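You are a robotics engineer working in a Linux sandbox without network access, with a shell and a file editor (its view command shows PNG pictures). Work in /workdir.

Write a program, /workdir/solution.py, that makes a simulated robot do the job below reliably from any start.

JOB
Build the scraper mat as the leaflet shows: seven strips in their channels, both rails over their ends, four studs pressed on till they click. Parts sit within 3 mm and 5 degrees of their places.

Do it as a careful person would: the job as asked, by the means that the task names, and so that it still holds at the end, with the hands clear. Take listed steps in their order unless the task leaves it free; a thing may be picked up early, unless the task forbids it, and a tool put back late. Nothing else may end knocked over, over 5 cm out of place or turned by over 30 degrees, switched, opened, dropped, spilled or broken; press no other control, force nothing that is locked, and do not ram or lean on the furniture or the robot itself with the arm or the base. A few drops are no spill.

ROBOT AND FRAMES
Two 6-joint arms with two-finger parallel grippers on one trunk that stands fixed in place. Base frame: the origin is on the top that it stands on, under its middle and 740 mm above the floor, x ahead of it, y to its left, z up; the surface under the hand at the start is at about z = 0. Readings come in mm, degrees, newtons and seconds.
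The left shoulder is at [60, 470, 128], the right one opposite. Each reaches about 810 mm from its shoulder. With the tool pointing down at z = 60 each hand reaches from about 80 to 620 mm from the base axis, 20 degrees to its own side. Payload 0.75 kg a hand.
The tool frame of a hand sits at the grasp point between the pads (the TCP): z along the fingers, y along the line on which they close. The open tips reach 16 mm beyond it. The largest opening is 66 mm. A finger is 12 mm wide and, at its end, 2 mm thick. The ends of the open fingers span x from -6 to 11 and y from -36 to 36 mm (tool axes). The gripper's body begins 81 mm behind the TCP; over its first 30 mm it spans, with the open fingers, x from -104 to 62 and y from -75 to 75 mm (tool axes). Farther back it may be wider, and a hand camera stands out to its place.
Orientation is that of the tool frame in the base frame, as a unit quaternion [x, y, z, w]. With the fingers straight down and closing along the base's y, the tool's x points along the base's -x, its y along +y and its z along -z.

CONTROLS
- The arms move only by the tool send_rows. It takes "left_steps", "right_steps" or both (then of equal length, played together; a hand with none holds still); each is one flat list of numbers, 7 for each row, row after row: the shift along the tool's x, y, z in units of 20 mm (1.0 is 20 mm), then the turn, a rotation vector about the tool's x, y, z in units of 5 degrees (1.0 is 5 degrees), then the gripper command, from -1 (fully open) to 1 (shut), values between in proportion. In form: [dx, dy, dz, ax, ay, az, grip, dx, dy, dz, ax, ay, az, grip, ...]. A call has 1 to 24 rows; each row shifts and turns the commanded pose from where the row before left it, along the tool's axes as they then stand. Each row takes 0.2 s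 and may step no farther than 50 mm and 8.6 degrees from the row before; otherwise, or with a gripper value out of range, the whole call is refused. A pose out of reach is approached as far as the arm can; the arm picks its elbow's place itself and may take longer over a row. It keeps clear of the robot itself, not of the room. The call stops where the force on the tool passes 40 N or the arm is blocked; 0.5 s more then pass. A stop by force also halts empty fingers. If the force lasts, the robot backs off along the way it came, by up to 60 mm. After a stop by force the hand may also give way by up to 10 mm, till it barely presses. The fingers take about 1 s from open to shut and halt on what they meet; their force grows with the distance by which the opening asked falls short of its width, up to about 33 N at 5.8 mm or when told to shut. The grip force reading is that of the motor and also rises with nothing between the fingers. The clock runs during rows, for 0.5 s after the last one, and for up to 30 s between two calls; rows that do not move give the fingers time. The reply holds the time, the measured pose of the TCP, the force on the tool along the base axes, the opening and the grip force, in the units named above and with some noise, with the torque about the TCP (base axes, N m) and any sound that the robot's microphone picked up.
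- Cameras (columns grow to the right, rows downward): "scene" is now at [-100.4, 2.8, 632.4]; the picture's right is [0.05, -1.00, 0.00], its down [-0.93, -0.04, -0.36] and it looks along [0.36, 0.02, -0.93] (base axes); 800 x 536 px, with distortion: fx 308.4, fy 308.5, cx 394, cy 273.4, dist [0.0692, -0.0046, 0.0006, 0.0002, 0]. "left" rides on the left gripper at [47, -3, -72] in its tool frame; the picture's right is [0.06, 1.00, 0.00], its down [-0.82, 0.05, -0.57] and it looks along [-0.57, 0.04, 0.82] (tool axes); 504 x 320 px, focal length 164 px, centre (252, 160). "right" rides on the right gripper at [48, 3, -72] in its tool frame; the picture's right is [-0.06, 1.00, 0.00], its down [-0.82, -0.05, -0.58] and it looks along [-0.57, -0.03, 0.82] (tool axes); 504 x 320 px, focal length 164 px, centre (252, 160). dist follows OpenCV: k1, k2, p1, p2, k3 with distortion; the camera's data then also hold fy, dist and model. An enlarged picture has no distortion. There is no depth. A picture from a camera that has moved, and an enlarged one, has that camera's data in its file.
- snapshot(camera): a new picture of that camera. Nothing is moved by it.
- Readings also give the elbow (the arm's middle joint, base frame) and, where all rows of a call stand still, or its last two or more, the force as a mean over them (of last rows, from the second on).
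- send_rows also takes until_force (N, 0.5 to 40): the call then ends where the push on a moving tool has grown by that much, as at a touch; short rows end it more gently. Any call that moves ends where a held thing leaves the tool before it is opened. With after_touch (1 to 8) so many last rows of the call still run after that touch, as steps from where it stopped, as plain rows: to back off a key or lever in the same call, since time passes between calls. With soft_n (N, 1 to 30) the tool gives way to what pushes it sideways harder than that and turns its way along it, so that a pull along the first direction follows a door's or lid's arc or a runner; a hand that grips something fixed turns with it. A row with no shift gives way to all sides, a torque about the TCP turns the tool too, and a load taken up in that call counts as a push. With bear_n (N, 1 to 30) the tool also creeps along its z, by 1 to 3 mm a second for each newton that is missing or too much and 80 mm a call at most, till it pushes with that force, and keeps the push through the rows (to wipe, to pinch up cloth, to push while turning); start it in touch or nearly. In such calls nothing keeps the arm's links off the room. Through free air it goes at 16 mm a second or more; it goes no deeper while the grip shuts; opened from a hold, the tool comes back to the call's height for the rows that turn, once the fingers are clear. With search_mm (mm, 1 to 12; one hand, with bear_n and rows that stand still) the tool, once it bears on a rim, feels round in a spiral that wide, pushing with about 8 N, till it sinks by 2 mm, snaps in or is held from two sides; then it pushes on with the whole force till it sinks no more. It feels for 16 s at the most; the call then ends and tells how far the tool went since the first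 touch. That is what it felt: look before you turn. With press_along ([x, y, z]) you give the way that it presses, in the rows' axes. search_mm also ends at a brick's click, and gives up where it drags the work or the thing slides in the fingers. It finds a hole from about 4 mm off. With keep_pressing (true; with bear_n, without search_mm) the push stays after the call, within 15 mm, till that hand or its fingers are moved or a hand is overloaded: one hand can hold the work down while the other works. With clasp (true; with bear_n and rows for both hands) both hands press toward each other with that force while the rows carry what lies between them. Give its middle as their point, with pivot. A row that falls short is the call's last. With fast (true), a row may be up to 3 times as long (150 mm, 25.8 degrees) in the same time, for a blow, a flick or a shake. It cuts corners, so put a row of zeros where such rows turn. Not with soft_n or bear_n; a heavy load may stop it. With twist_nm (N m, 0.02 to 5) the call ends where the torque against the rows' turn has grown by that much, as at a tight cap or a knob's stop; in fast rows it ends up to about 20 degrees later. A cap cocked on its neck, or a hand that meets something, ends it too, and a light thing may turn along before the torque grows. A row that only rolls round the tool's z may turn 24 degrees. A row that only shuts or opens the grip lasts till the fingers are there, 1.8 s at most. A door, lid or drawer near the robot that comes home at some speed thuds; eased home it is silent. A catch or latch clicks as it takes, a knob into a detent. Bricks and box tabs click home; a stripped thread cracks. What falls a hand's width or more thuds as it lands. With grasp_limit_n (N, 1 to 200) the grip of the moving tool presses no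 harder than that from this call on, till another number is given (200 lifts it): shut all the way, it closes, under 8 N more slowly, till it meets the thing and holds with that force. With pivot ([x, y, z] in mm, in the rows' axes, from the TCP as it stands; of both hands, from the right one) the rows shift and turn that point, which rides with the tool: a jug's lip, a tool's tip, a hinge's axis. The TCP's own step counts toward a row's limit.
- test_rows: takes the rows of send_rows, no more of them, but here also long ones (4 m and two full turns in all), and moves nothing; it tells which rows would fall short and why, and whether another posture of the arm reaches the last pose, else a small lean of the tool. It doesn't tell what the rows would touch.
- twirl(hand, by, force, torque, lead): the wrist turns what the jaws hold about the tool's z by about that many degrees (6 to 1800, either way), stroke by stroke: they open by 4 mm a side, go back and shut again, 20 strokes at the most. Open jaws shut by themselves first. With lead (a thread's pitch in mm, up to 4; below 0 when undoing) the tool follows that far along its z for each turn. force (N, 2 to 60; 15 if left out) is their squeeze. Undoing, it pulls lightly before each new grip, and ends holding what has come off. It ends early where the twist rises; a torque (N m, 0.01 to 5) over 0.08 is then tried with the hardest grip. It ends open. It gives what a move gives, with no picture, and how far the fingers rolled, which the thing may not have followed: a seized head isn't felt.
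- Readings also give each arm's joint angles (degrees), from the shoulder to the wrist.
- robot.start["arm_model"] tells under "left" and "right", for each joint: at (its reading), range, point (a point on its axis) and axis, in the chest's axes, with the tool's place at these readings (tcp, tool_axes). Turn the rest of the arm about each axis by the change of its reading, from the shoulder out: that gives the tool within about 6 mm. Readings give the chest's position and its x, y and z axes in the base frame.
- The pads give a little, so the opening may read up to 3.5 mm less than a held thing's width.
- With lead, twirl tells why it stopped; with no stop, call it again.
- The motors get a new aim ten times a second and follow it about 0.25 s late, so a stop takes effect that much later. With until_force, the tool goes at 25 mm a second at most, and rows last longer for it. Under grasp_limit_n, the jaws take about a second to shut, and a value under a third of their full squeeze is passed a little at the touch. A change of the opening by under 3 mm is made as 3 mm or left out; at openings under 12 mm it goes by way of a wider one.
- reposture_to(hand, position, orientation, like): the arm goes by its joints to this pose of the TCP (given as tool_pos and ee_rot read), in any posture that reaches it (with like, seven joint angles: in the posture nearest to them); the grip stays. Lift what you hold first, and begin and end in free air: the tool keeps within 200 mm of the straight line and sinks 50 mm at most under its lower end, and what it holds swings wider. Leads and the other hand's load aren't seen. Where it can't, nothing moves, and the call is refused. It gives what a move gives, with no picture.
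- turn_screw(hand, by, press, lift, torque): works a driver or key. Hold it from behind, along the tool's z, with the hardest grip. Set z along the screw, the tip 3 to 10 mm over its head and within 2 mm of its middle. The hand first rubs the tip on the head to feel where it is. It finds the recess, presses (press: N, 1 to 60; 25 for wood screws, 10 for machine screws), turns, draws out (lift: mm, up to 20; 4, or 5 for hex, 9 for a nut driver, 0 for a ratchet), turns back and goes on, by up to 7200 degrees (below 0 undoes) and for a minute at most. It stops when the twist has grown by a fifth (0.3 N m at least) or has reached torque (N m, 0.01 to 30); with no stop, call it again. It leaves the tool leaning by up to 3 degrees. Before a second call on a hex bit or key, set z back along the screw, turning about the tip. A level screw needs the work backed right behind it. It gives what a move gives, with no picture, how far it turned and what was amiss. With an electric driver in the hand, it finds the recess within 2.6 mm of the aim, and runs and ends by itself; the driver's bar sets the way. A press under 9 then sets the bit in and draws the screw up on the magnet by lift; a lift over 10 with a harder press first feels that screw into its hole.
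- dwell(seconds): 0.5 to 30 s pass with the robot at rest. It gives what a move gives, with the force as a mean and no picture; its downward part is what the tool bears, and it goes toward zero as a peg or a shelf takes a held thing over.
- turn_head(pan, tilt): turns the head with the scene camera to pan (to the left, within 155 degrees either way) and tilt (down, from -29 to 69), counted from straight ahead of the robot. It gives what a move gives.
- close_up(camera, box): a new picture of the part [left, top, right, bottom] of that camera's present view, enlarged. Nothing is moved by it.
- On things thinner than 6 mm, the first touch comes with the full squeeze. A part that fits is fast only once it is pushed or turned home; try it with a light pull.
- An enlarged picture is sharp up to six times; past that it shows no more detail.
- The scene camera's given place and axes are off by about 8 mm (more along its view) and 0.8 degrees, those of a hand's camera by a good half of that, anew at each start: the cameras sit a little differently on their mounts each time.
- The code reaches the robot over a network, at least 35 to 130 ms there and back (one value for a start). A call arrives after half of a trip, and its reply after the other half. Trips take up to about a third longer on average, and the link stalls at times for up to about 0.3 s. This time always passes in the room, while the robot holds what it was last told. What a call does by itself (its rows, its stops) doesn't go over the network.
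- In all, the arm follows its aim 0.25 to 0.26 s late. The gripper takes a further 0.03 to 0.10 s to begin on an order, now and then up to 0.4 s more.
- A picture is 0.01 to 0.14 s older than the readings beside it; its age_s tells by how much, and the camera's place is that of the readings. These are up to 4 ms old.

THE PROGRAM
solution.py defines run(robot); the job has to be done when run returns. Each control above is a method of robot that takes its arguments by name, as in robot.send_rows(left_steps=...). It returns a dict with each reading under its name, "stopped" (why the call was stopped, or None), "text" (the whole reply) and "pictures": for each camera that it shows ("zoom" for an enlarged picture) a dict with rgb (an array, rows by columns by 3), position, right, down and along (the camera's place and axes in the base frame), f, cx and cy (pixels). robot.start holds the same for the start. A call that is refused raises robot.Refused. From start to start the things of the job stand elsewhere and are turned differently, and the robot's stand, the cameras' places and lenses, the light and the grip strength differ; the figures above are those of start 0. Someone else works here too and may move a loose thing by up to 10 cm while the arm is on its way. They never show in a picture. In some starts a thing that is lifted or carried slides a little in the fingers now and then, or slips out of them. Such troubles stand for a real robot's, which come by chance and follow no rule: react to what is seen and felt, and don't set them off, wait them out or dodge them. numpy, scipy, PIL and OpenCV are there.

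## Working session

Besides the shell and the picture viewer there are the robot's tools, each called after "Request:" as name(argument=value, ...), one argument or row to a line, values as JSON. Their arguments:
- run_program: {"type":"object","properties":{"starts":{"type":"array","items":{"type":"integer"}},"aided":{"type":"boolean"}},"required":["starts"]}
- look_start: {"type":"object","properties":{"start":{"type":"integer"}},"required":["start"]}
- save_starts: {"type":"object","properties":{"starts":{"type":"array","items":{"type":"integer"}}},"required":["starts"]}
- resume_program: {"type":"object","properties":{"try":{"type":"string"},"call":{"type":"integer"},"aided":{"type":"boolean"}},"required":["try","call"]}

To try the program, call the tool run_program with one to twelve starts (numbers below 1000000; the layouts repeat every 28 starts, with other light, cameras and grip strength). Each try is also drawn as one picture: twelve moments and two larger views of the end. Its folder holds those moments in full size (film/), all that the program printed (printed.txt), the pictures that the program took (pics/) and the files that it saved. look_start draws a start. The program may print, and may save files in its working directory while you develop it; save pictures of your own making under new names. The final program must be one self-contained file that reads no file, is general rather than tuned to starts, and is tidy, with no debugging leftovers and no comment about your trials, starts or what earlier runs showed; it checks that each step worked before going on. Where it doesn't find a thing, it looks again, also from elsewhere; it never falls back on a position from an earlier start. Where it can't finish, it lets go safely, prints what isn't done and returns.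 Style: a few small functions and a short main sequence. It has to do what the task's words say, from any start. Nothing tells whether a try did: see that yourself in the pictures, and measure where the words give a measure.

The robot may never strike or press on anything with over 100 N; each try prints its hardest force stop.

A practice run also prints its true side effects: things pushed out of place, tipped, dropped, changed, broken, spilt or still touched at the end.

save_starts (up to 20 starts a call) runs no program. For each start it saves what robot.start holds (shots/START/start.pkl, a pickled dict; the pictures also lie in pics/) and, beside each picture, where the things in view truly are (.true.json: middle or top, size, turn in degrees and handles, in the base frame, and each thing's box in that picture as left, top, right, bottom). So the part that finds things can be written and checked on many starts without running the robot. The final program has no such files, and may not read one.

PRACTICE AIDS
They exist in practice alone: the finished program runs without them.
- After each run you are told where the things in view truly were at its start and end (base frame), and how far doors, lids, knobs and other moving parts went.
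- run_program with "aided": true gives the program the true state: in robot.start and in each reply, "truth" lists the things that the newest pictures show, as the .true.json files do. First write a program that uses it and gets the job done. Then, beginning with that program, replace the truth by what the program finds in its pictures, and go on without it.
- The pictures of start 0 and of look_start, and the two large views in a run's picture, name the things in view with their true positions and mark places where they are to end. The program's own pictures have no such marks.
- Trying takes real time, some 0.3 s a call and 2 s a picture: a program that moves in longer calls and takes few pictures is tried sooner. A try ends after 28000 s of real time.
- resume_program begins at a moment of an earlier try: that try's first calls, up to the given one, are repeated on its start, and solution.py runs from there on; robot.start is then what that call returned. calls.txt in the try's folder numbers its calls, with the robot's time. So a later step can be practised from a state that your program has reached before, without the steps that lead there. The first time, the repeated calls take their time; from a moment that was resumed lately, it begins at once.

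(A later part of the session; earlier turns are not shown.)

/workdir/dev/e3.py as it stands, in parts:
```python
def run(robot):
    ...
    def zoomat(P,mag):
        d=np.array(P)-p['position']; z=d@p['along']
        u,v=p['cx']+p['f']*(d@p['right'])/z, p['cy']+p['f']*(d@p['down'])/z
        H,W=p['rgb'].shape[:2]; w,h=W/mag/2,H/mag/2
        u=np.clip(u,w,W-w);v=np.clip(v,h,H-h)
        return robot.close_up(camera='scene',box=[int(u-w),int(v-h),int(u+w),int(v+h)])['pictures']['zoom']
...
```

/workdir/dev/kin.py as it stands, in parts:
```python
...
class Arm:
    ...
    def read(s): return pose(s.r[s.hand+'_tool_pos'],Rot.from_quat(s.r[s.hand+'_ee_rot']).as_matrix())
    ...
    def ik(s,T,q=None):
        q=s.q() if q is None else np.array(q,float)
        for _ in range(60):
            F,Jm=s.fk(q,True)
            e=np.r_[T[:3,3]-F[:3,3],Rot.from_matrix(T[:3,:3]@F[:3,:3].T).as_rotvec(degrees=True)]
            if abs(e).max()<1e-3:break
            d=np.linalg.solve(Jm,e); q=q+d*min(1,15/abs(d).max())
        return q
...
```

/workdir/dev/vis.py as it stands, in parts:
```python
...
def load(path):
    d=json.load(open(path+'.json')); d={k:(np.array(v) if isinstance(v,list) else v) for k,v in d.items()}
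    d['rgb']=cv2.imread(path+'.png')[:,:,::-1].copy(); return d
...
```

Request:
run_program(
  starts=[1,22,9,14],
  aided=true,
)

```text
start 1: the program ran to its end; ended at 67 s after 70 calls; force stops 0; side effects: none; picture: runs/008_start1/film.png
truly, at the start (base frame, mm): grey felt strip middle [396.0, -258.0, 11.0], turned -86.0 degrees; black brush strip middle [324.0, 231.0, 11.0], turned -83.0 degrees; red felt strip middle [368.0, 558.0, 11.0], turned 111.0 degrees; green felt strip middle [293.0, -355.0, 11.0], turned -92.0 degrees; red felt strip middle [273.0, -192.0, 11.0], turned -88.0 degrees; black brush strip middle [340.0, 372.0, 11.0], turned -93.0 degrees; grey felt strip middle [361.0, 300.0, 11.0], turned -96.0 degrees; locking rail middle [352.0, 436.0, 4.0], turned -176.0 degrees; locking rail middle [320.0, -474.0, 4.0], turned -16.0 degrees; yellow press stud middle [123.0, -142.0, 6.0], turned -44.0 degrees; yellow press stud middle [588.0, -341.0, 6.0], turned 33.0 degrees; yellow press stud middle [448.0, -195.0, 6.0], turned 63.0 degrees; yellow press stud middle [209.0, -264.0, 6.0], turned 37.0 degrees; rubber mat bed middle [345.0, 0.0, 14.0], turned -90.0 degrees; leaflet middle [606.0, 48.0, 133.0], turned -87.0 degrees
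truly, at the end (base frame, mm): grey felt strip middle [396.0, -258.0, 11.0], turned -86.0 degrees; black brush strip middle [324.0, 231.0, 11.0], turned -83.0 degrees; red felt strip middle [368.0, 558.0, 11.0], turned 111.0 degrees; green felt strip middle [293.0, -355.0, 11.0], turned -92.0 degrees; red felt strip middle [273.0, -192.0, 11.0], turned -88.0 degrees; black brush strip middle [340.0, 372.0, 11.0], turned -93.0 degrees; grey felt strip middle [361.0, 300.0, 11.0], turned -96.0 degrees; locking rail middle [352.0, 436.0, 4.0], turned -176.0 degrees; locking rail middle [320.0, -474.0, 4.0], turned -16.0 degrees; yellow press stud middle [123.0, -142.0, 6.0], turned -44.0 degrees; yellow press stud middle [588.0, -341.0, 6.0], turned 33.0 degrees; yellow press stud middle [448.0, -195.0, 6.0], turned 63.0 degrees; yellow press stud middle [209.0, -264.0, 6.0], turned 37.0 degrees

start 22: the program ran to its end; ended at 70 s after 70 calls; force stops 0; side effects: none; picture: runs/008_start22/film.png
truly, at the start (base frame, mm): grey felt strip middle [350.0, -197.0, 11.0], turned -88.0 degrees; black brush strip middle [304.0, 231.0, 11.0], turned -92.0 degrees; red felt strip middle [416.0, 381.0, 11.0], turned -94.0 degrees; green felt strip middle [337.0, -297.0, 11.0], turned -119.0 degrees; red felt strip middle [283.0, -135.0, 11.0], turned -90.0 degrees; black brush strip middle [416.0, 452.0, 11.0], turned -99.0 degrees; grey felt strip middle [458.0, 321.0, 11.0], turned 89.0 degrees; locking rail middle [439.0, 609.0, 4.0], turned -177.0 degrees; locking rail middle [365.0, -440.0, 4.0], turned -10.0 degrees; yellow press stud middle [146.0, 82.0, 6.0], turned -53.0 degrees; yellow press stud middle [142.0, -34.0, 6.0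], turned -178.0 degrees; yellow press stud middle [594.0, -215.0, 6.0], turned 69.0 degrees; yellow press stud middle [98.0, -94.0, 6.0], turned -124.0 degrees; rubber mat bed middle [345.0, 50.0, 14.0], turned -90.0 degrees; leaflet middle [616.0, 52.0, 133.0], turned -88.0 degrees
truly, at the end (base frame, mm): grey felt strip middle [350.0, -197.0, 11.0], turned -88.0 degrees; black brush strip middle [304.0, 231.0, 11.0], turned -92.0 degrees; red felt strip middle [416.0, 381.0, 11.0], turned -94.0 degrees; green felt strip middle [337.0, -297.0, 11.0], turned -119.0 degrees; red felt strip middle [283.0, -135.0, 11.0], turned -90.0 degrees; black brush strip middle [416.0, 452.0, 11.0], turned -99.0 degrees; grey felt strip middle [458.0, 321.0, 11.0], turned 89.0 degrees; locking rail middle [439.0, 609.0, 4.0], turned -177.0 degrees; locking rail middle [365.0, -440.0, 4.0], turned -10.0 degrees; yellow press stud middle [146.0, 82.0, 6.0], turned -53.0 degrees; yellow press stud middle [142.0, -34.0, 6.0], turned -178.0 degrees; yellow press stud middle [594.0, -215.0, 6.0], turned 69.0 degrees; yellow press stud middle [98.0, -94.0, 6.0], turned -124.0 degrees

start 9: the program ran to its end; ended at 66 s after 70 calls; force stops 0; side effects: none; picture: runs/008_start9/film.png
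truly, at the start (base frame, mm): grey felt strip middle [317.0, -251.0, 11.0], turned -87.0 degrees; black brush strip middle [355.0, 180.0, 11.0], turned -88.0 degrees; red felt strip middle [380.0, 309.0, 11.0], turned -87.0 degrees; green felt strip middle [167.0, -319.0, 11.0], turned -90.0 degrees; red felt strip middle [331.0, -185.0, 11.0], turned -91.0 degrees; black brush strip middle [359.0, 375.0, 11.0], turned -84.0 degrees; grey felt strip middle [335.0, 244.0, 11.0], turned -88.0 degrees; locking rail middle [332.0, 490.0, 4.0], turned 23.0 degrees; locking rail middle [470.0, -427.0, 4.0], turned -39.0 degrees; yellow press stud middle [40.0, -89.0, 6.0], turned -104.0 degrees; yellow press stud middle [613.0, -207.0, 6.0], turned 170.0 degrees; yellow press stud middle [604.0, -262.0, 6.0], turned 102.0 degrees; yellow press stud middle [135.0, -270.0, 6.0], turned -160.0 degrees
truly, at the end (base frame, mm): grey felt strip middle [317.0, -251.0, 11.0], turned -87.0 degrees; black brush strip middle [355.0, 180.0, 11.0], turned -88.0 degrees; red felt strip middle [380.0, 309.0, 11.0], turned -87.0 degrees; green felt strip middle [167.0, -319.0, 11.0], turned -90.0 degrees; red felt strip middle [331.0, -185.0, 11.0], turned -91.0 degrees; black brush strip middle [359.0, 375.0, 11.0], turned -84.0 degrees; grey felt strip middle [335.0, 244.0, 11.0], turned -88.0 degrees; locking rail middle [332.0, 490.0, 4.0], turned 23.0 degrees; locking rail middle [470.0, -427.0, 4.0], turned -39.0 degrees; yellow press stud middle [40.0, -89.0, 6.0], turned -104.0 degrees; yellow press stud middle [613.0, -207.0, 6.0], turned 170.0 degrees; yellow press stud middle [604.0, -262.0, 6.0], turned 102.0 degrees; yellow press stud middle [135.0, -270.0, 6.0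], turned -160.0 degrees

start 14: the program ran to its end; ended at 67 s after 70 calls; force stops 0; side effects: none; picture: runs/008_start14/film.png
truly, at the start (base frame, mm): grey felt strip middle [340.0, -155.0, 11.0], turned -90.0 degrees; black brush strip middle [296.0, 307.0, 11.0], turned -98.0 degrees; red felt strip middle [412.0, 512.0, 11.0], turned 89.0 degrees; green felt strip middle [172.0, -157.0, 11.0], turned -6.0 degrees; red felt strip middle [500.0, -66.0, 11.0], turned -179.0 degrees; black brush strip middle [318.0, 468.0, 11.0], turned -88.0 degrees; grey felt strip middle [275.0, 378.0, 11.0], turned -94.0 degrees; locking rail middle [258.0, 575.0, 4.0], turned 177.0 degrees; locking rail middle [360.0, -349.0, 4.0], turned -170.0 degrees; yellow press stud middle [419.0, -97.0, 6.0], turned -145.0 degrees; yellow press stud middle [565.0, -212.0, 6.0], turned -8.0 degrees; yellow press stud middle [266.0, -95.0, 6.0], turned -179.0 degrees; yellow press stud middle [327.0, -244.0, 6.0], turned -100.0 degrees; rubber mat bed middle [345.0, 100.0, 14.0], turned -90.0 degrees; leaflet middle [626.0, 105.0, 133.0], turned -90.0 degrees
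truly, at the end (base frame, mm): grey felt strip middle [340.0, -155.0, 11.0], turned -90.0 degrees; black brush strip middle [296.0, 307.0, 11.0], turned -98.0 degrees; red felt strip middle [412.0, 512.0, 11.0], turned 89.0 degrees; green felt strip middle [172.0, -157.0, 11.0], turned -6.0 degrees; red felt strip middle [500.0, -66.0, 11.0], turned -179.0 degrees; black brush strip middle [318.0, 468.0, 11.0], turned -88.0 degrees; grey felt strip middle [275.0, 378.0, 11.0], turned -94.0 degrees; locking rail middle [258.0, 575.0, 4.0], turned 177.0 degrees; locking rail middle [360.0, -349.0, 4.0], turned -170.0 degrees; yellow press stud middle [419.0, -97.0, 6.0], turned -145.0 degrees; yellow press stud middle [565.0, -212.0, 6.0], turned -8.0 degrees; yellow press stud middle [266.0, -95.0, 6.0], turned -179.0 degrees; yellow press stud middle [327.0, -244.0, 6.0], turned -100.0 degrees
```

```bash
cd /workdir; python3 - <<'E'
import pickle,cv2,numpy as np
D=[pickle.load(open(f'runs/008_start{s}/data.pkl','rb')) for s in(1,22,9,14)]
a=[d['scene']['rgb'][:,:,::-1] for d in D]
cv2.imwrite('/tmp/m1.png',np.vstack([np.hstack(a[:2]),np.hstack(a[2:])]))
a=[d['hand'][i][3]['pictures'][d['hand'][i][0]]['rgb'][:,:,::-1] for d in D for i in(0,6,14,22)]
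cv2.imwrite('/tmp/m.png',np.vstack([np.hstack(a[i*4:i*4+4]) for i in range(4)]))
E
```

```text
(no output)
```

View /tmp/m1.png

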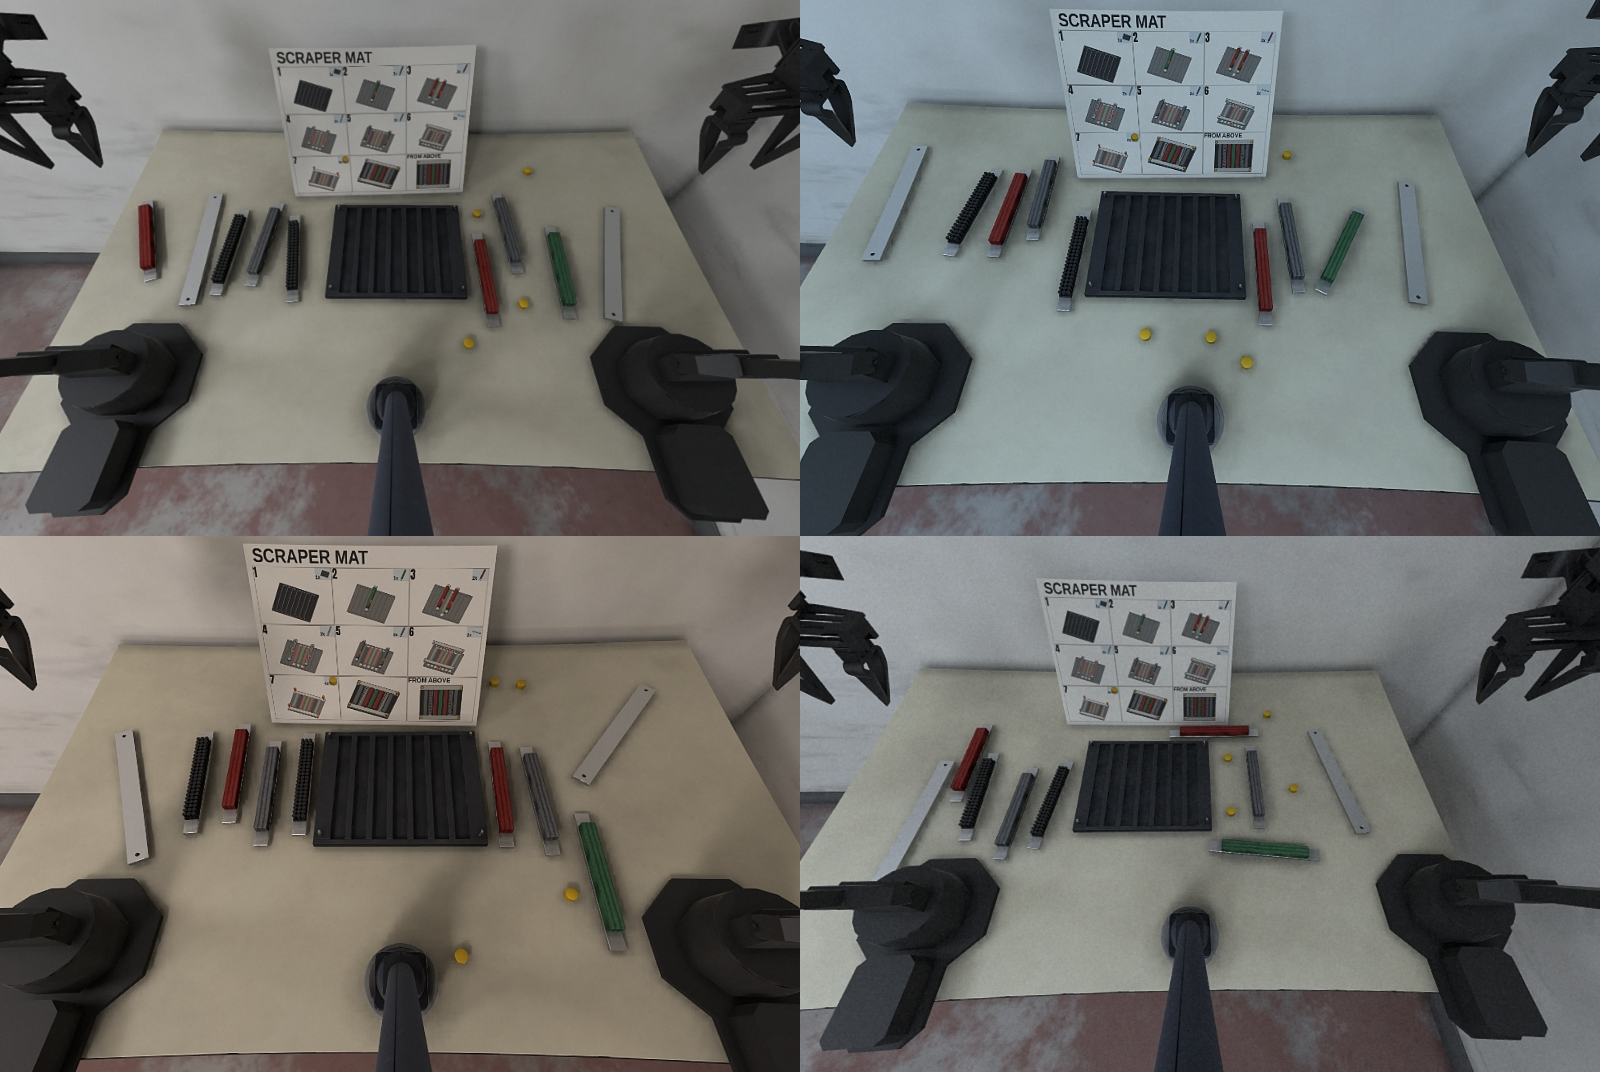

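View /tmp/m.png

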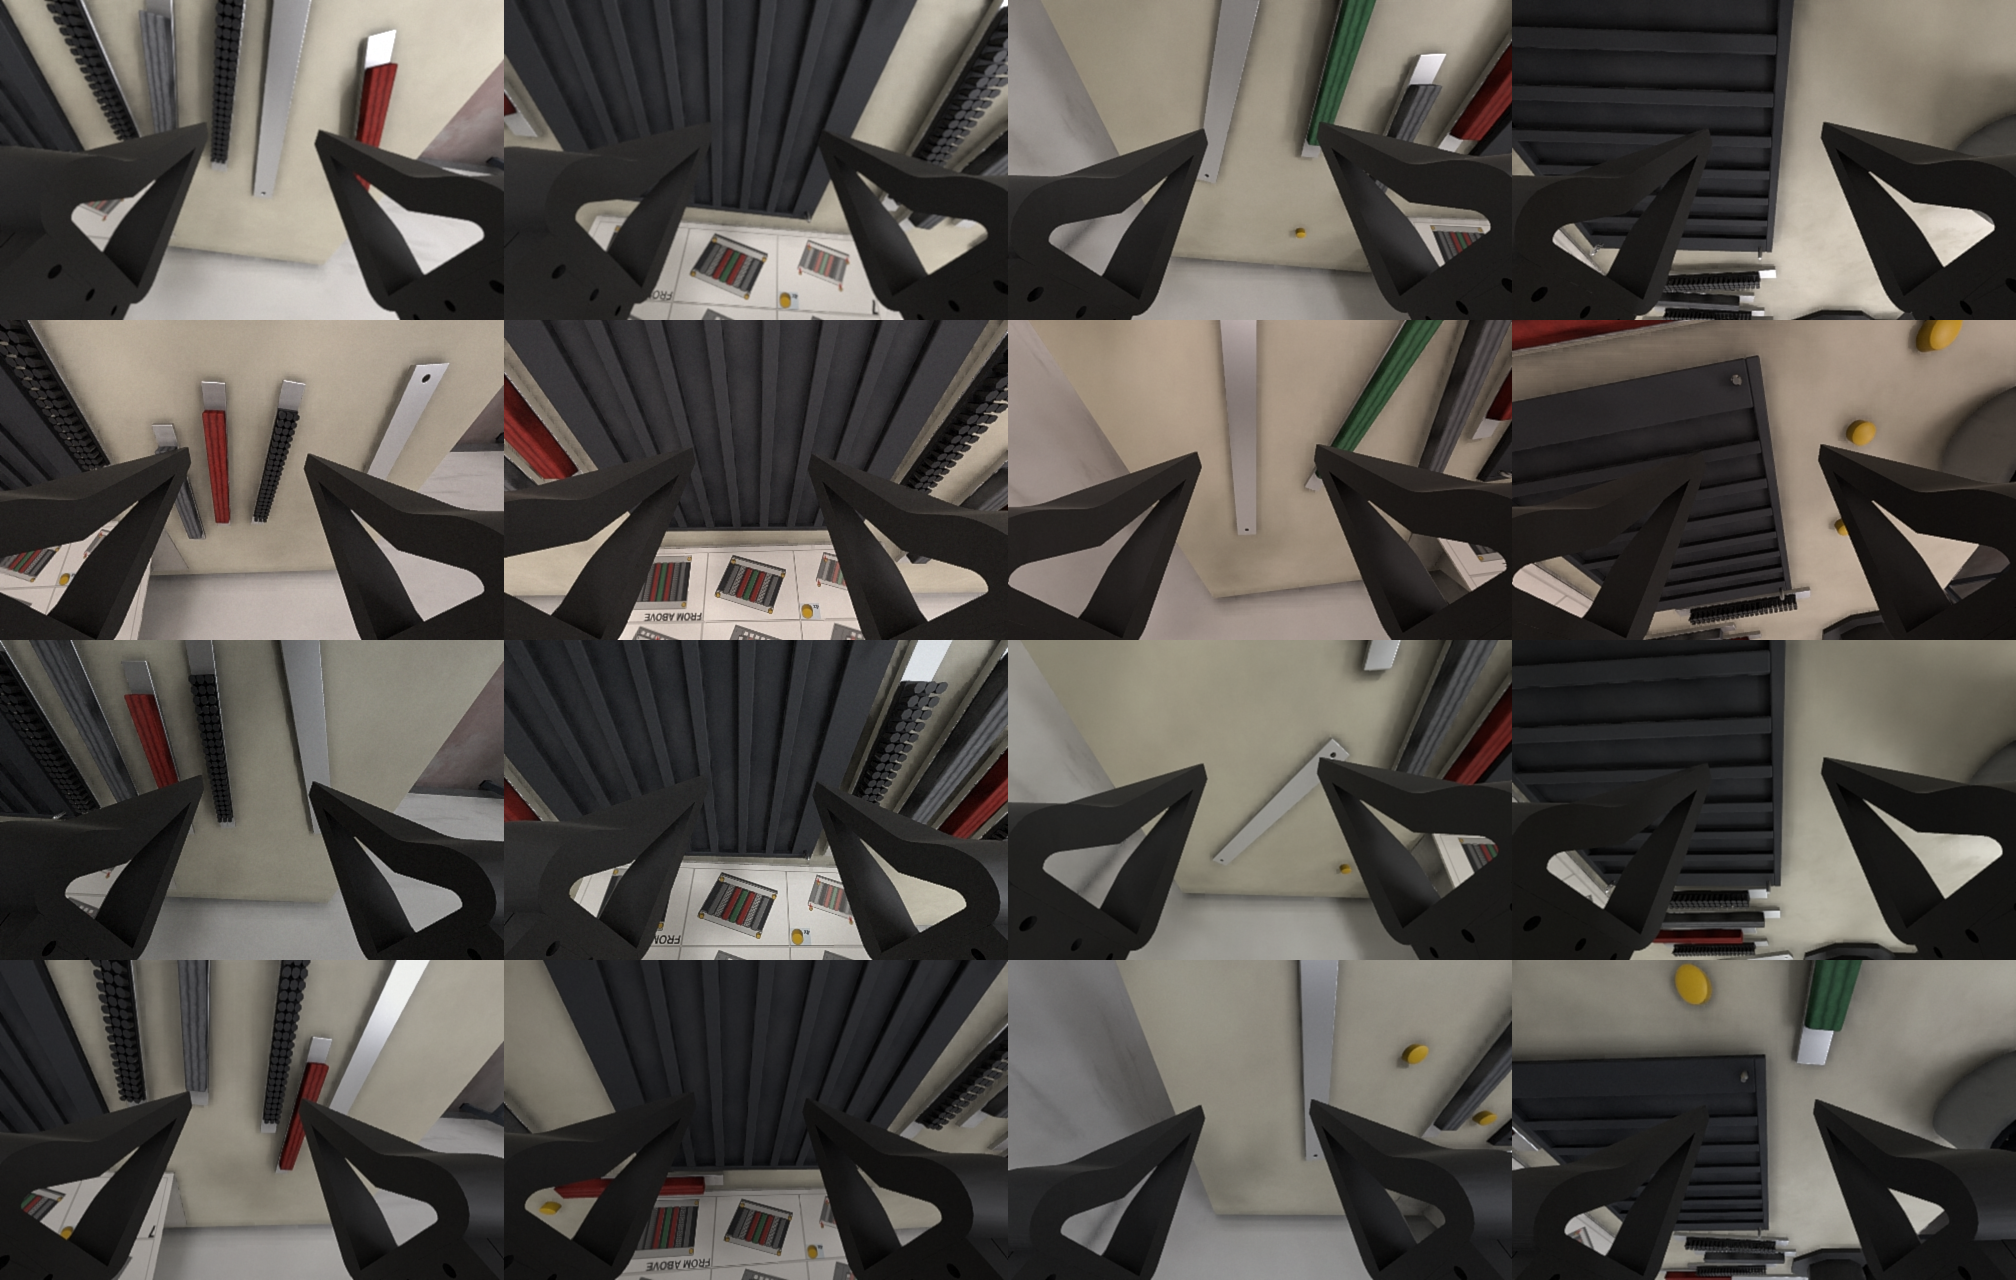

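```bash
cd /workdir; mkdir -p src; cat > src/a_geom.py <<'E'
"""Builds the scraper mat: seven strips, two rails, four press studs.

Lengths are in mm and angles in degrees; poses are 4 x 4 matrices. The arms' own readings are
only rough, so every grasp and every fit is guided by outlines of the parts seen in the pictures.
"""
from dataclasses import dataclass

import cv2
import numpy as np
from scipy import ndimage
from scipy.spatial.transform import Rotation

inv, norm = np.linalg.inv, np.linalg.norm


# ---------------------------------------------------------------- poses

def pose(x=0.0, y=0.0, z=0.0, rx=0.0, ry=0.0, rz=0.0):
    """The pose with this place and rotation vector."""
    T = np.eye(4)
    T[:3, :3] = Rotation.from_rotvec([rx, ry, rz], degrees=True).as_matrix()
    T[:3, 3] = x, y, z
    return T


def six(T):
    """Place and rotation vector of a pose."""
    return np.r_[T[:3, 3], Rotation.from_matrix(T[:3, :3]).as_rotvec(degrees=True)]


def frame(axes, place):
    T = pose(*place)
    T[:3, :3] = Rotation.from_matrix(np.transpose(axes)).as_matrix()
    return T


def apply(T, points):
    return np.asarray(points) @ T[:3, :3].T + T[:3, 3]


def heading(T):
    return np.degrees(np.arctan2(T[1, 0], T[0, 0]))


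DOWN = np.diag([-1.0, 1.0, -1.0, 1.0])


# ---------------------------------------------------------------- shapes

DARK, LIGHT, METAL = range(3)       # how the inside of an outline differs from the outside


def edge(a, b, top, foot, look, step=4.0):
    """Outline points from a to b, the inside on their left: x, y, top, foot, normal, look."""
    a, b = np.array(a, float), np.array(b, float)
    n = max(1, int(norm(b - a) / step))
    dx, dy = (b - a) / norm(b - a)
    return np.c_[np.linspace(a, b, 2 * n + 1)[1::2], np.tile([top, foot, dy, -dx, look], (n, 1))]


def rectangle(x0, x1, y0, y1, top, foot, look, step=4.0):
    """Its sides along x, and more densely its ends."""
    return np.vstack([edge((x0 + 1, y0), (x1 - 1, y0), top, foot, look, step),
                      edge((x1 - 1, y1), (x0 + 1, y1), top, foot, look, step),
                      edge((x1, y0 + 2), (x1, y1 - 2), top, foot, look, step / 2),
                      edge((x0, y1 - 2), (x0, y0 + 2), top, foot, look, step / 2)])


def circle(x, y, radius, top, foot, look, n=32):
    a = np.linspace(0, 2 * np.pi, n, endpoint=False)
    c, s = np.cos(a), np.sin(a)
    return np.c_[x + radius * c, y + radius * s, np.tile([top, foot], (n, 1)), c, s, np.full(n, look)]


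def block(x, y, z0, z1):
    """A solid as the half-spaces n . p <= d that bound it."""
    return np.c_[np.vstack([np.eye(3), -np.eye(3)]), [x, y, z1, x, y, -z0]]


def finger_solids(gap):
    return [np.array([[0, -s, 0, 2.5 - gap / 2], [0, 0, 1, 19], [1, 0, 0.3, 14], [-1, 0, 0.3, 14],
                      [0, s, 0.75, gap / 2 + 18], [0, 0, -1, 200]]) for s in (1, -1)]


BED_TOP, CHANNEL_FLOOR, PITCH, PIN_X, PIN_Y, PIN_TOP = 12.0, 6.0, 36.0, 109.0, 138.0, 27.0
STRIPS = ("green", "red", "brush", "grey")
SOLIDS = {"bed": [block(125, 150, 0, BED_TOP)], "rail": [block(150, 16, 0, 8)],
          "stud": [block(9, 9, 0, 12)],
          **{kind: [block(115, 12, 0, 6), block(90, 11, 6, 22)] for kind in STRIPS}}


def outline(kind, metal=METAL):
    """The edges by which a thing is known; its long axis is x, its underside z = 0."""
    if kind == "bed":
        rims = [rectangle(-115.7, 115.7, PITCH * k - 12.6, PITCH * k + 12.6, 11.7, 11.7, LIGHT, 8)
                for k in range(-3, 4)]
        return np.vstack([rectangle(-124.9, 124.9, -149.9, 149.9, 11.6, 0.4, DARK, 4),
                          np.vstack(rims) * [1, 1, 1, 1, -1, -1, 1]])
    if kind == "rail":
        return rectangle(-150, 150, -16, 16, 8, 8, metal)
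    if kind == "stud":
        return circle(0, 0, 9.9, 11.4, 0.3, DARK)
    tabs = rectangle(-115, 115, -12, 12, 6, 6, metal, 4)
    width = 10.2 if kind == "brush" else 10.8
    return np.vstack([rectangle(-89.8, 89.8, -width, width, 21.6, 6.2, DARK), tabs[abs(tabs[:, 0]) > 92]])


@dataclass(eq=False)
class Thing:
    kind: str
    pose: np.ndarray
    fitted: bool = False

    def solids(self):
        return [(self.pose, planes) for planes in SOLIDS[self.kind]]

    def edges(self, eye):
        """Points, outward normals and looks of the outline as it shows from that eye."""
        rows = outline(self.kind, LIGHT if self.fitted else METAL)
        facing = ((apply(inv(self.pose), eye)[:2] - rows[:, :2]) * rows[:, 4:6]).sum(1) > 0
        points = np.c_[rows[:, :2], np.where(facing, rows[:, 3], rows[:, 2])]
        normals = np.c_[rows[:, 4:6], np.zeros(len(rows))] @ self.pose[:3, :3].T
        return np.c_[apply(self.pose, points), np.cross(self.pose[:3, 2], normals), rows[:, 6]]


def hidden(eye, points, solids):
    """Which points lie behind one of the solids."""
    covered = np.zeros(len(points), bool)
    for T, planes in solids:
        start = apply(inv(T), eye)
        rays = apply(inv(T), points) - start
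        rate = rays @ planes[:, :3].T + 1e-9
        cross = (planes[:, 3] - 0.5 - planes[:, :3] @ start) / rate
        enter = np.where(rate < 0, cross, 0).max(1)
        leave = np.where(rate > 0, cross, 1).min(1)
        covered |= enter < np.minimum(leave, 1 - 0.5 / norm(rays, axis=1))
    return covered


# ---------------------------------------------------------------- pictures

class View:
    """One undistorted picture, with the pose of its camera."""

    def __init__(self, picture, camera_pose=None, solids=()):
        self.rgb = picture["rgb"].astype(np.float32)
        self.f, self.centre = picture["f"], np.array([picture["cx"] - 0.5, picture["cy"] - 0.5])
        self.given = frame([picture[k] for k in ("right", "down", "along")], picture["position"])
        self.pose = self.given if camera_pose is None else camera_pose
        self.solids = list(solids)      # what is in the way: the fingers
        red, green, blue = np.log(self.rgb + 8).transpose(2, 0, 1)
        self.looks = [-blue, 0.8 * (red + green + blue), 3 * (blue - (red + green) / 2)]

    def project(self, points):
        c = apply(inv(self.pose), points)
        return self.centre + self.f * c[..., :2] / np.maximum(c[..., 2:], 1e-3)

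    def shows(self, points, margin=4):
        uv = self.project(points)
        return ((uv > margin) & (uv < np.array(self.rgb.shape[1::-1]) - 1 - margin)).all(-1)

    def sample(self, image, uv):
        uv = uv.astype(np.float32)
        return cv2.remap(image, uv[..., 0], uv[..., 1], cv2.INTER_LINEAR, borderMode=cv2.BORDER_REPLICATE)

    def edges(self, things, others=()):
        """The edges of the things that nothing hides in this picture."""
        eye = self.pose[:3, 3]
        rows = np.vstack([thing.edges(eye) for thing in things])
        rows = rows[self.shows(rows[:, :3])]
        solids = self.solids + [s for thing in {*things, *others} for s in thing.solids()]
        return rows[~hidden(eye, rows[:, :3], solids)]


def probe(view, edges, pivot, reach):
    """Searches across each edge. Gives how far a move about the pivot shifts it in the picture,
    and for each shift (half pixels from -reach to reach) the nearest step in the picture."""
    points = edges[:, :3]
    uv = view.project(points)
    along = view.project(points + 0.01 * edges[:, 3:6]) - uv
    along /= norm(along, axis=1, keepdims=True)
    outward = along[:, ::-1] * [-1, 1]
    rates = np.stack([((view.project(apply(pivot @ pose(*step) @ inv(pivot), points)) - uv) * outward).sum(1)
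                      for step in 0.01 * np.eye(6)], 1) / 0.01
    shifts = np.arange(-reach, reach + 0.1, 0.5)
    profile = np.zeros((len(uv), len(shifts)), np.float32)
    for look, image in enumerate(view.looks):
        pick = edges[:, 6] == look
        for t in (-2.4, -1.2, 0, 1.2, 2.4) if pick.any() else ():
            line = (uv + t * along)[pick, None] + shifts[:, None] * outward[pick, None]
            profile[pick] += view.sample(image, line) / 5
    slope = -2 * ndimage.gaussian_filter1d(profile, 1.6, order=1, mode="nearest")
    before, after = np.roll(slope, 1, 1), np.roll(slope, -1, 1)
    peak = (slope > 0.035) & (slope > before) & (slope >= after)
    peak &= slope > 0.45 * ndimage.maximum_filter1d(slope, 17)
    peak[:, [0, -1]] = False
    place = shifts + 0.25 * (after - before) / np.maximum(2 * slope - before - after, 1e-6)
    row, column = ndimage.distance_transform_edt(~peak, sampling=[1e3, 1], return_indices=True)[1]
    return rates, np.where(row == np.arange(len(uv))[:, None], place[row, column], 1e3)


def align(sightings, pivot, spread, tries=1):
    """Moves edges till they match their pictures.

    sightings are pairs of a view and its edges; spread is how far they may be off, along and
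    about the pivot's axes. Gives the move, the share of edges that match, and how sure it is.
    """
    sightings = [(view, edges) for view, edges in sightings if len(edges)]
    stiffness = np.diag(1 / np.square(spread))
    if not sightings:
        return np.eye(4), 0.0, stiffness
    total = np.zeros(6)
    for reach, widths, count in ((40, (10, 7, 5, 4, 3, 2, 2), tries), (8, (2.5, 2, 1.5), 1), (5, (1.5, 1.2, 1.2), 1)):
        move = pivot @ pose(*total) @ inv(pivot)
        found = [probe(view, np.c_[apply(move, e[:, :3]), e[:, 3:6] @ move[:3, :3].T, e[:, 6]],
                       pivot @ pose(*total), reach) for view, e in sightings]
        rates, nearest = (np.vstack(parts) for parts in zip(*found))
        steps = np.random.default_rng(0).normal(size=(count, 6)) * spread
        steps[0] = 0
        for width in widths:
            shift = steps @ rates.T
            miss = nearest[np.arange(len(rates)), np.clip(np.round(2 * (shift + reach)), 0, 4 * reach).astype(int)] - shift
            weight = 1 / (1 + (miss / width) ** 2) ** 2
            firm = (weight[:, None] * rates.T) @ rates / (4 * width ** 2) + stiffness
            pull = (weight * miss) @ rates / (4 * width ** 2) - (total + steps) @ stiffness
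            steps += np.linalg.solve(firm, pull[..., None])[..., 0]
        best = np.argmax(np.sqrt(weight).sum(1) - 0.5 * np.square((total + steps) / spread).sum(1))
        total = six(pose(*total) @ pose(*steps[best]))
    return pivot @ pose(*total) @ inv(pivot), float((abs(miss[0]) < 1.5).mean()), firm[0]
E
cat > dev/dbg.py <<'E'
import sys,pickle,json,glob,os
import numpy as np,cv2
np.set_printoptions(precision=2,suppress=True,linewidth=200)
def overlay(view,edges,k=1,W=None,gam=.7,text=''):
    im=cv2.resize((255*(view.rgb[:,:,::-1]/255.)**gam).astype(np.uint8),None,fx=k,fy=k,interpolation=cv2.INTER_CUBIC)
    P=edges[:,:3] if W is None else edges[:,:3]@W[:3,:3].T+W[:3,3]
    for (u,v),l in zip(view.project(P),edges[:,6]):
        if abs(u)<3000 and abs(v)<3000: cv2.circle(im,(int(((u+.5)*k-.5)*16),int(((v+.5)*k-.5)*16)),9 if k==1 else 14,[(255,0,255),(0,255,255),(255,80,0)][int(l)],-1,cv2.LINE_AA,4)
    cv2.putText(im,text,(5,im.shape[0]-8),0,.5,(0,255,0));return im
def sheet(ims,cols,out='/tmp/m.png'):
    h=max(i.shape[0] for i in ims);w=max(i.shape[1] for i in ims)
    ims=[cv2.copyMakeBorder(i,0,h-i.shape[0],0,w-i.shape[1],0) for i in ims]
    while len(ims)%cols: ims.append(np.zeros_like(ims[0]))
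    cv2.imwrite(out,np.vstack([np.hstack(ims[i:i+cols]) for i in range(0,len(ims),cols)]))
KIND={'grey felt strip':'grey','black brush strip':'brush','red felt strip':'red','green felt strip':'green','locking rail':'rail','yellow press stud':'stud','rubber mat bed':'bed'}
def truth_list(s):
    th={}
    for c in ['scene','left','right']:
        for t in json.load(open(f'/workdir/shots/{s%28}/pics/000_{c}.true.json'))['things']: th[(t['name'],tuple(t['centre']))]=t
    out=[(KIND[t['name']],t['centre'][0],t['centre'][1],t['yaw']+(0 if 'rail' in t['name'] else 90)) for t in th.values() if t['name'] in KIND]
    if not any(o[0]=='bed' for o in out): out.append(('bed',345,0,0))
    return out
E
cat > dev/t1.py <<'E'
import sys;sys.path[:0]=['/workdir/dev','/workdir/src']
from dbg import *; from a_geom import *
import time
ims=[];OUT={}
for s in (1,22,9,14):
    D=pickle.load(open(f'runs/008_start{s}/data.pkl','rb'))
    things=[Thing(k,pose(x,y,0,0,0,a)) for k,x,y,a in truth_list(s)]
    bed=[t for t in things if t.kind=='bed'][0]
    V=[View(z) for z in D['zooms']]
    W,q,F=align([(V[0],V[0].edges([bed],things))],bed.pose,np.array([8,8,8,.6,.6,.6]),100)
    cam=inv(W)@V[0].given
    for v in V: v.pose=cam
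    print(s,'cam err',six(inv(V[0].given)@cam),q,np.sqrt(np.diag(inv(F))))
    for t in things:
        if t is bed: continue
        W,q,F=align([(v,v.edges([t],things)) for v in V],t.pose,np.array([3,3,.01,.01,.01,1 if t.kind!='stud' else .01]),20)
        if s==1 or q<.7: print('  ',t.kind,six(t.pose)[:2],six(W@t.pose)[:2]-six(t.pose)[:2],round(heading(W),2),round(q,2))
        t.pose=W@t.pose
    if s in(1,14): ims+=[overlay(v,v.edges(things)) for v in V[:2]]
    OUT[s]=[(t.kind,t.pose) for t in things]
pickle.dump(OUT,open('/tmp/things.pkl','wb'))
sheet(ims,2)
E
python3 dev/t1.py
```

```text
1 cam err [ -2.8   -3.58 -14.97  -0.23  -0.19  -0.36] 0.9760820045558086 [0.4  0.09 0.6  0.14 0.12 0.07]
   grey [ 396. -258.] [ 0.6  -0.07] -0.15 0.83
   brush [324. 231.] [0.35 0.54] 0.15 0.88
   red [368. 558.] [-0.35  1.22] -0.27 0.94
   green [ 293. -355.] [-0.11 -0.37] -0.36 0.95
   red [ 273. -192.] [ 0.12 -0.51] 0.09 0.9
   brush [340. 372.] [0.41 1.18] 0.26 0.91
   grey [361. 300.] [0.44 0.11] 0.34 0.94
   rail [352. 436.] [0.04 0.28] -0.29 1.0
   rail [ 320. -474.] [-0.36  0.54] -0.17 1.0
   stud [ 123. -142.] [-0.99 -0.51] 0.0 0.82
   stud [ 588. -341.] [-0.46  0.94] 0.0 1.0
   stud [ 448. -195.] [-1.29 -0.34] 0.0 0.94
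   stud [ 209. -264.] [-0.76  1.47] 0.0 0.74
22 cam err [ -1.66   2.46 -15.16  -0.26   0.31  -0.99] 1.0 [0.36 0.09 0.52 0.14 0.11 0.06]
9 cam err [-2.07 -5.78  7.49  0.49 -0.7   0.1 ] 0.9658314350797267 [0.39 0.09 0.59 0.14 0.12 0.07]
14 cam err [ 2.13  2.22 -0.01 -0.33  0.72  0.44] 1.0 [0.35 0.12 0.52 0.13 0.1  0.06]
```

View /tmp/m.png

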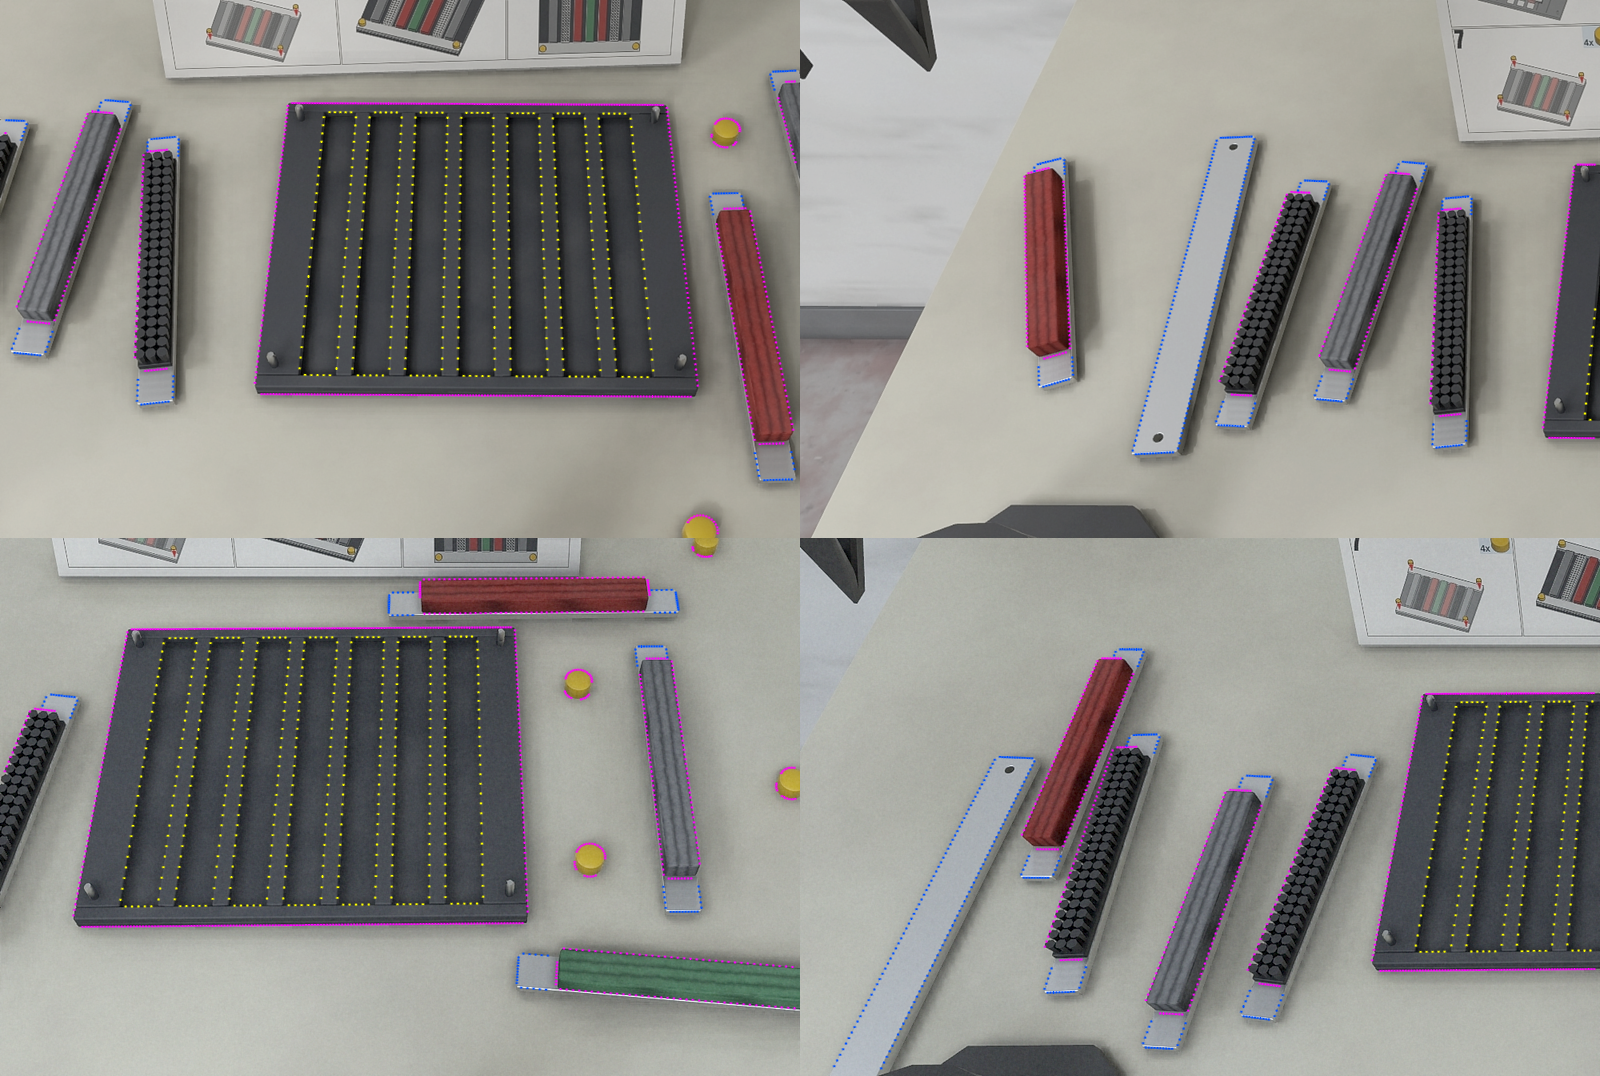

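```bash
cd /workdir
cat > dev/t2.py <<'E'
import sys;sys.path[:0]=['/workdir/dev','/workdir/src']
from dbg import *; from a_geom import *
import kin,time
TH=pickle.load(open('/tmp/things.pkl','rb'));RES=[];ims=[]
for s in (1,22,9,14):
    D=pickle.load(open(f'runs/008_start{s}/data.pkl','rb'))
    things=[Thing(k,T) for k,T in TH[s]]
    for n,(h,tag,cmd,r) in enumerate(D['hand']):
        A=kin.Arm(None,h,D['start']);A.r=r;tool=A.read()
        v=View(r['pictures'][h],solids=[(tool,p) for p in finger_solids(66)])
        t0=time.time()
        for it,sp in enumerate(([8,8,8,2.5,2.5,2.5],[3,3,3,1,1,1])):
            E=v.edges(things);tl=v.pose@inv(v.given)@tool
            W,q,F=align([(v,E)],tl,np.array(sp),300 if it==0 else 10)
            v.pose=inv(W)@v.pose;tl=v.pose@inv(v.given)@tool;v.solids=[(tl,p) for p in finger_solids(66)]
        dq=A.ik(tl)-A.ik(tool)
        RES.append((s,h,tag,A.ik(tool),A.ik(cmd),tool,tl,q,F,v.given))
        if s in(1,22): print(s,h[0],tag,tool[:3,3].round(),'d',tl[:3,3]-tool[:3,3],six(tl@inv(tool))[3:],'dq',dq,round(q,2),'sd',np.sqrt(np.diag(inv(F)))[[0,1,2,4]])
        if s==9 and n%14 in(0,4,6,8,9,11): ims.append(overlay(v,v.edges(things),text=f'{q:.2f}'))
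print(time.time()-t0)
pickle.dump(RES,open('/tmp/res.pkl','wb'));sheet(ims,3)
E
python3 dev/t2.py
```

```text
Traceback (most recent call last):
  File "/workdir/dev/t2.py", line 9, in <module>
    A=kin.Arm(None,h,D['start']);A.r=r;tool=A.read()
                                            ~~~~~~^^
  File "/workdir/dev/kin.py", line 16, in read
    def read(s): return pose(s.r[s.hand+'_tool_pos'],Rot.from_quat(s.r[s.hand+'_ee_rot']).as_matrix())
                             ~~~^^^^^^^^^^^^^^^^^^^^
KeyError: 'left_tool_pos'
```

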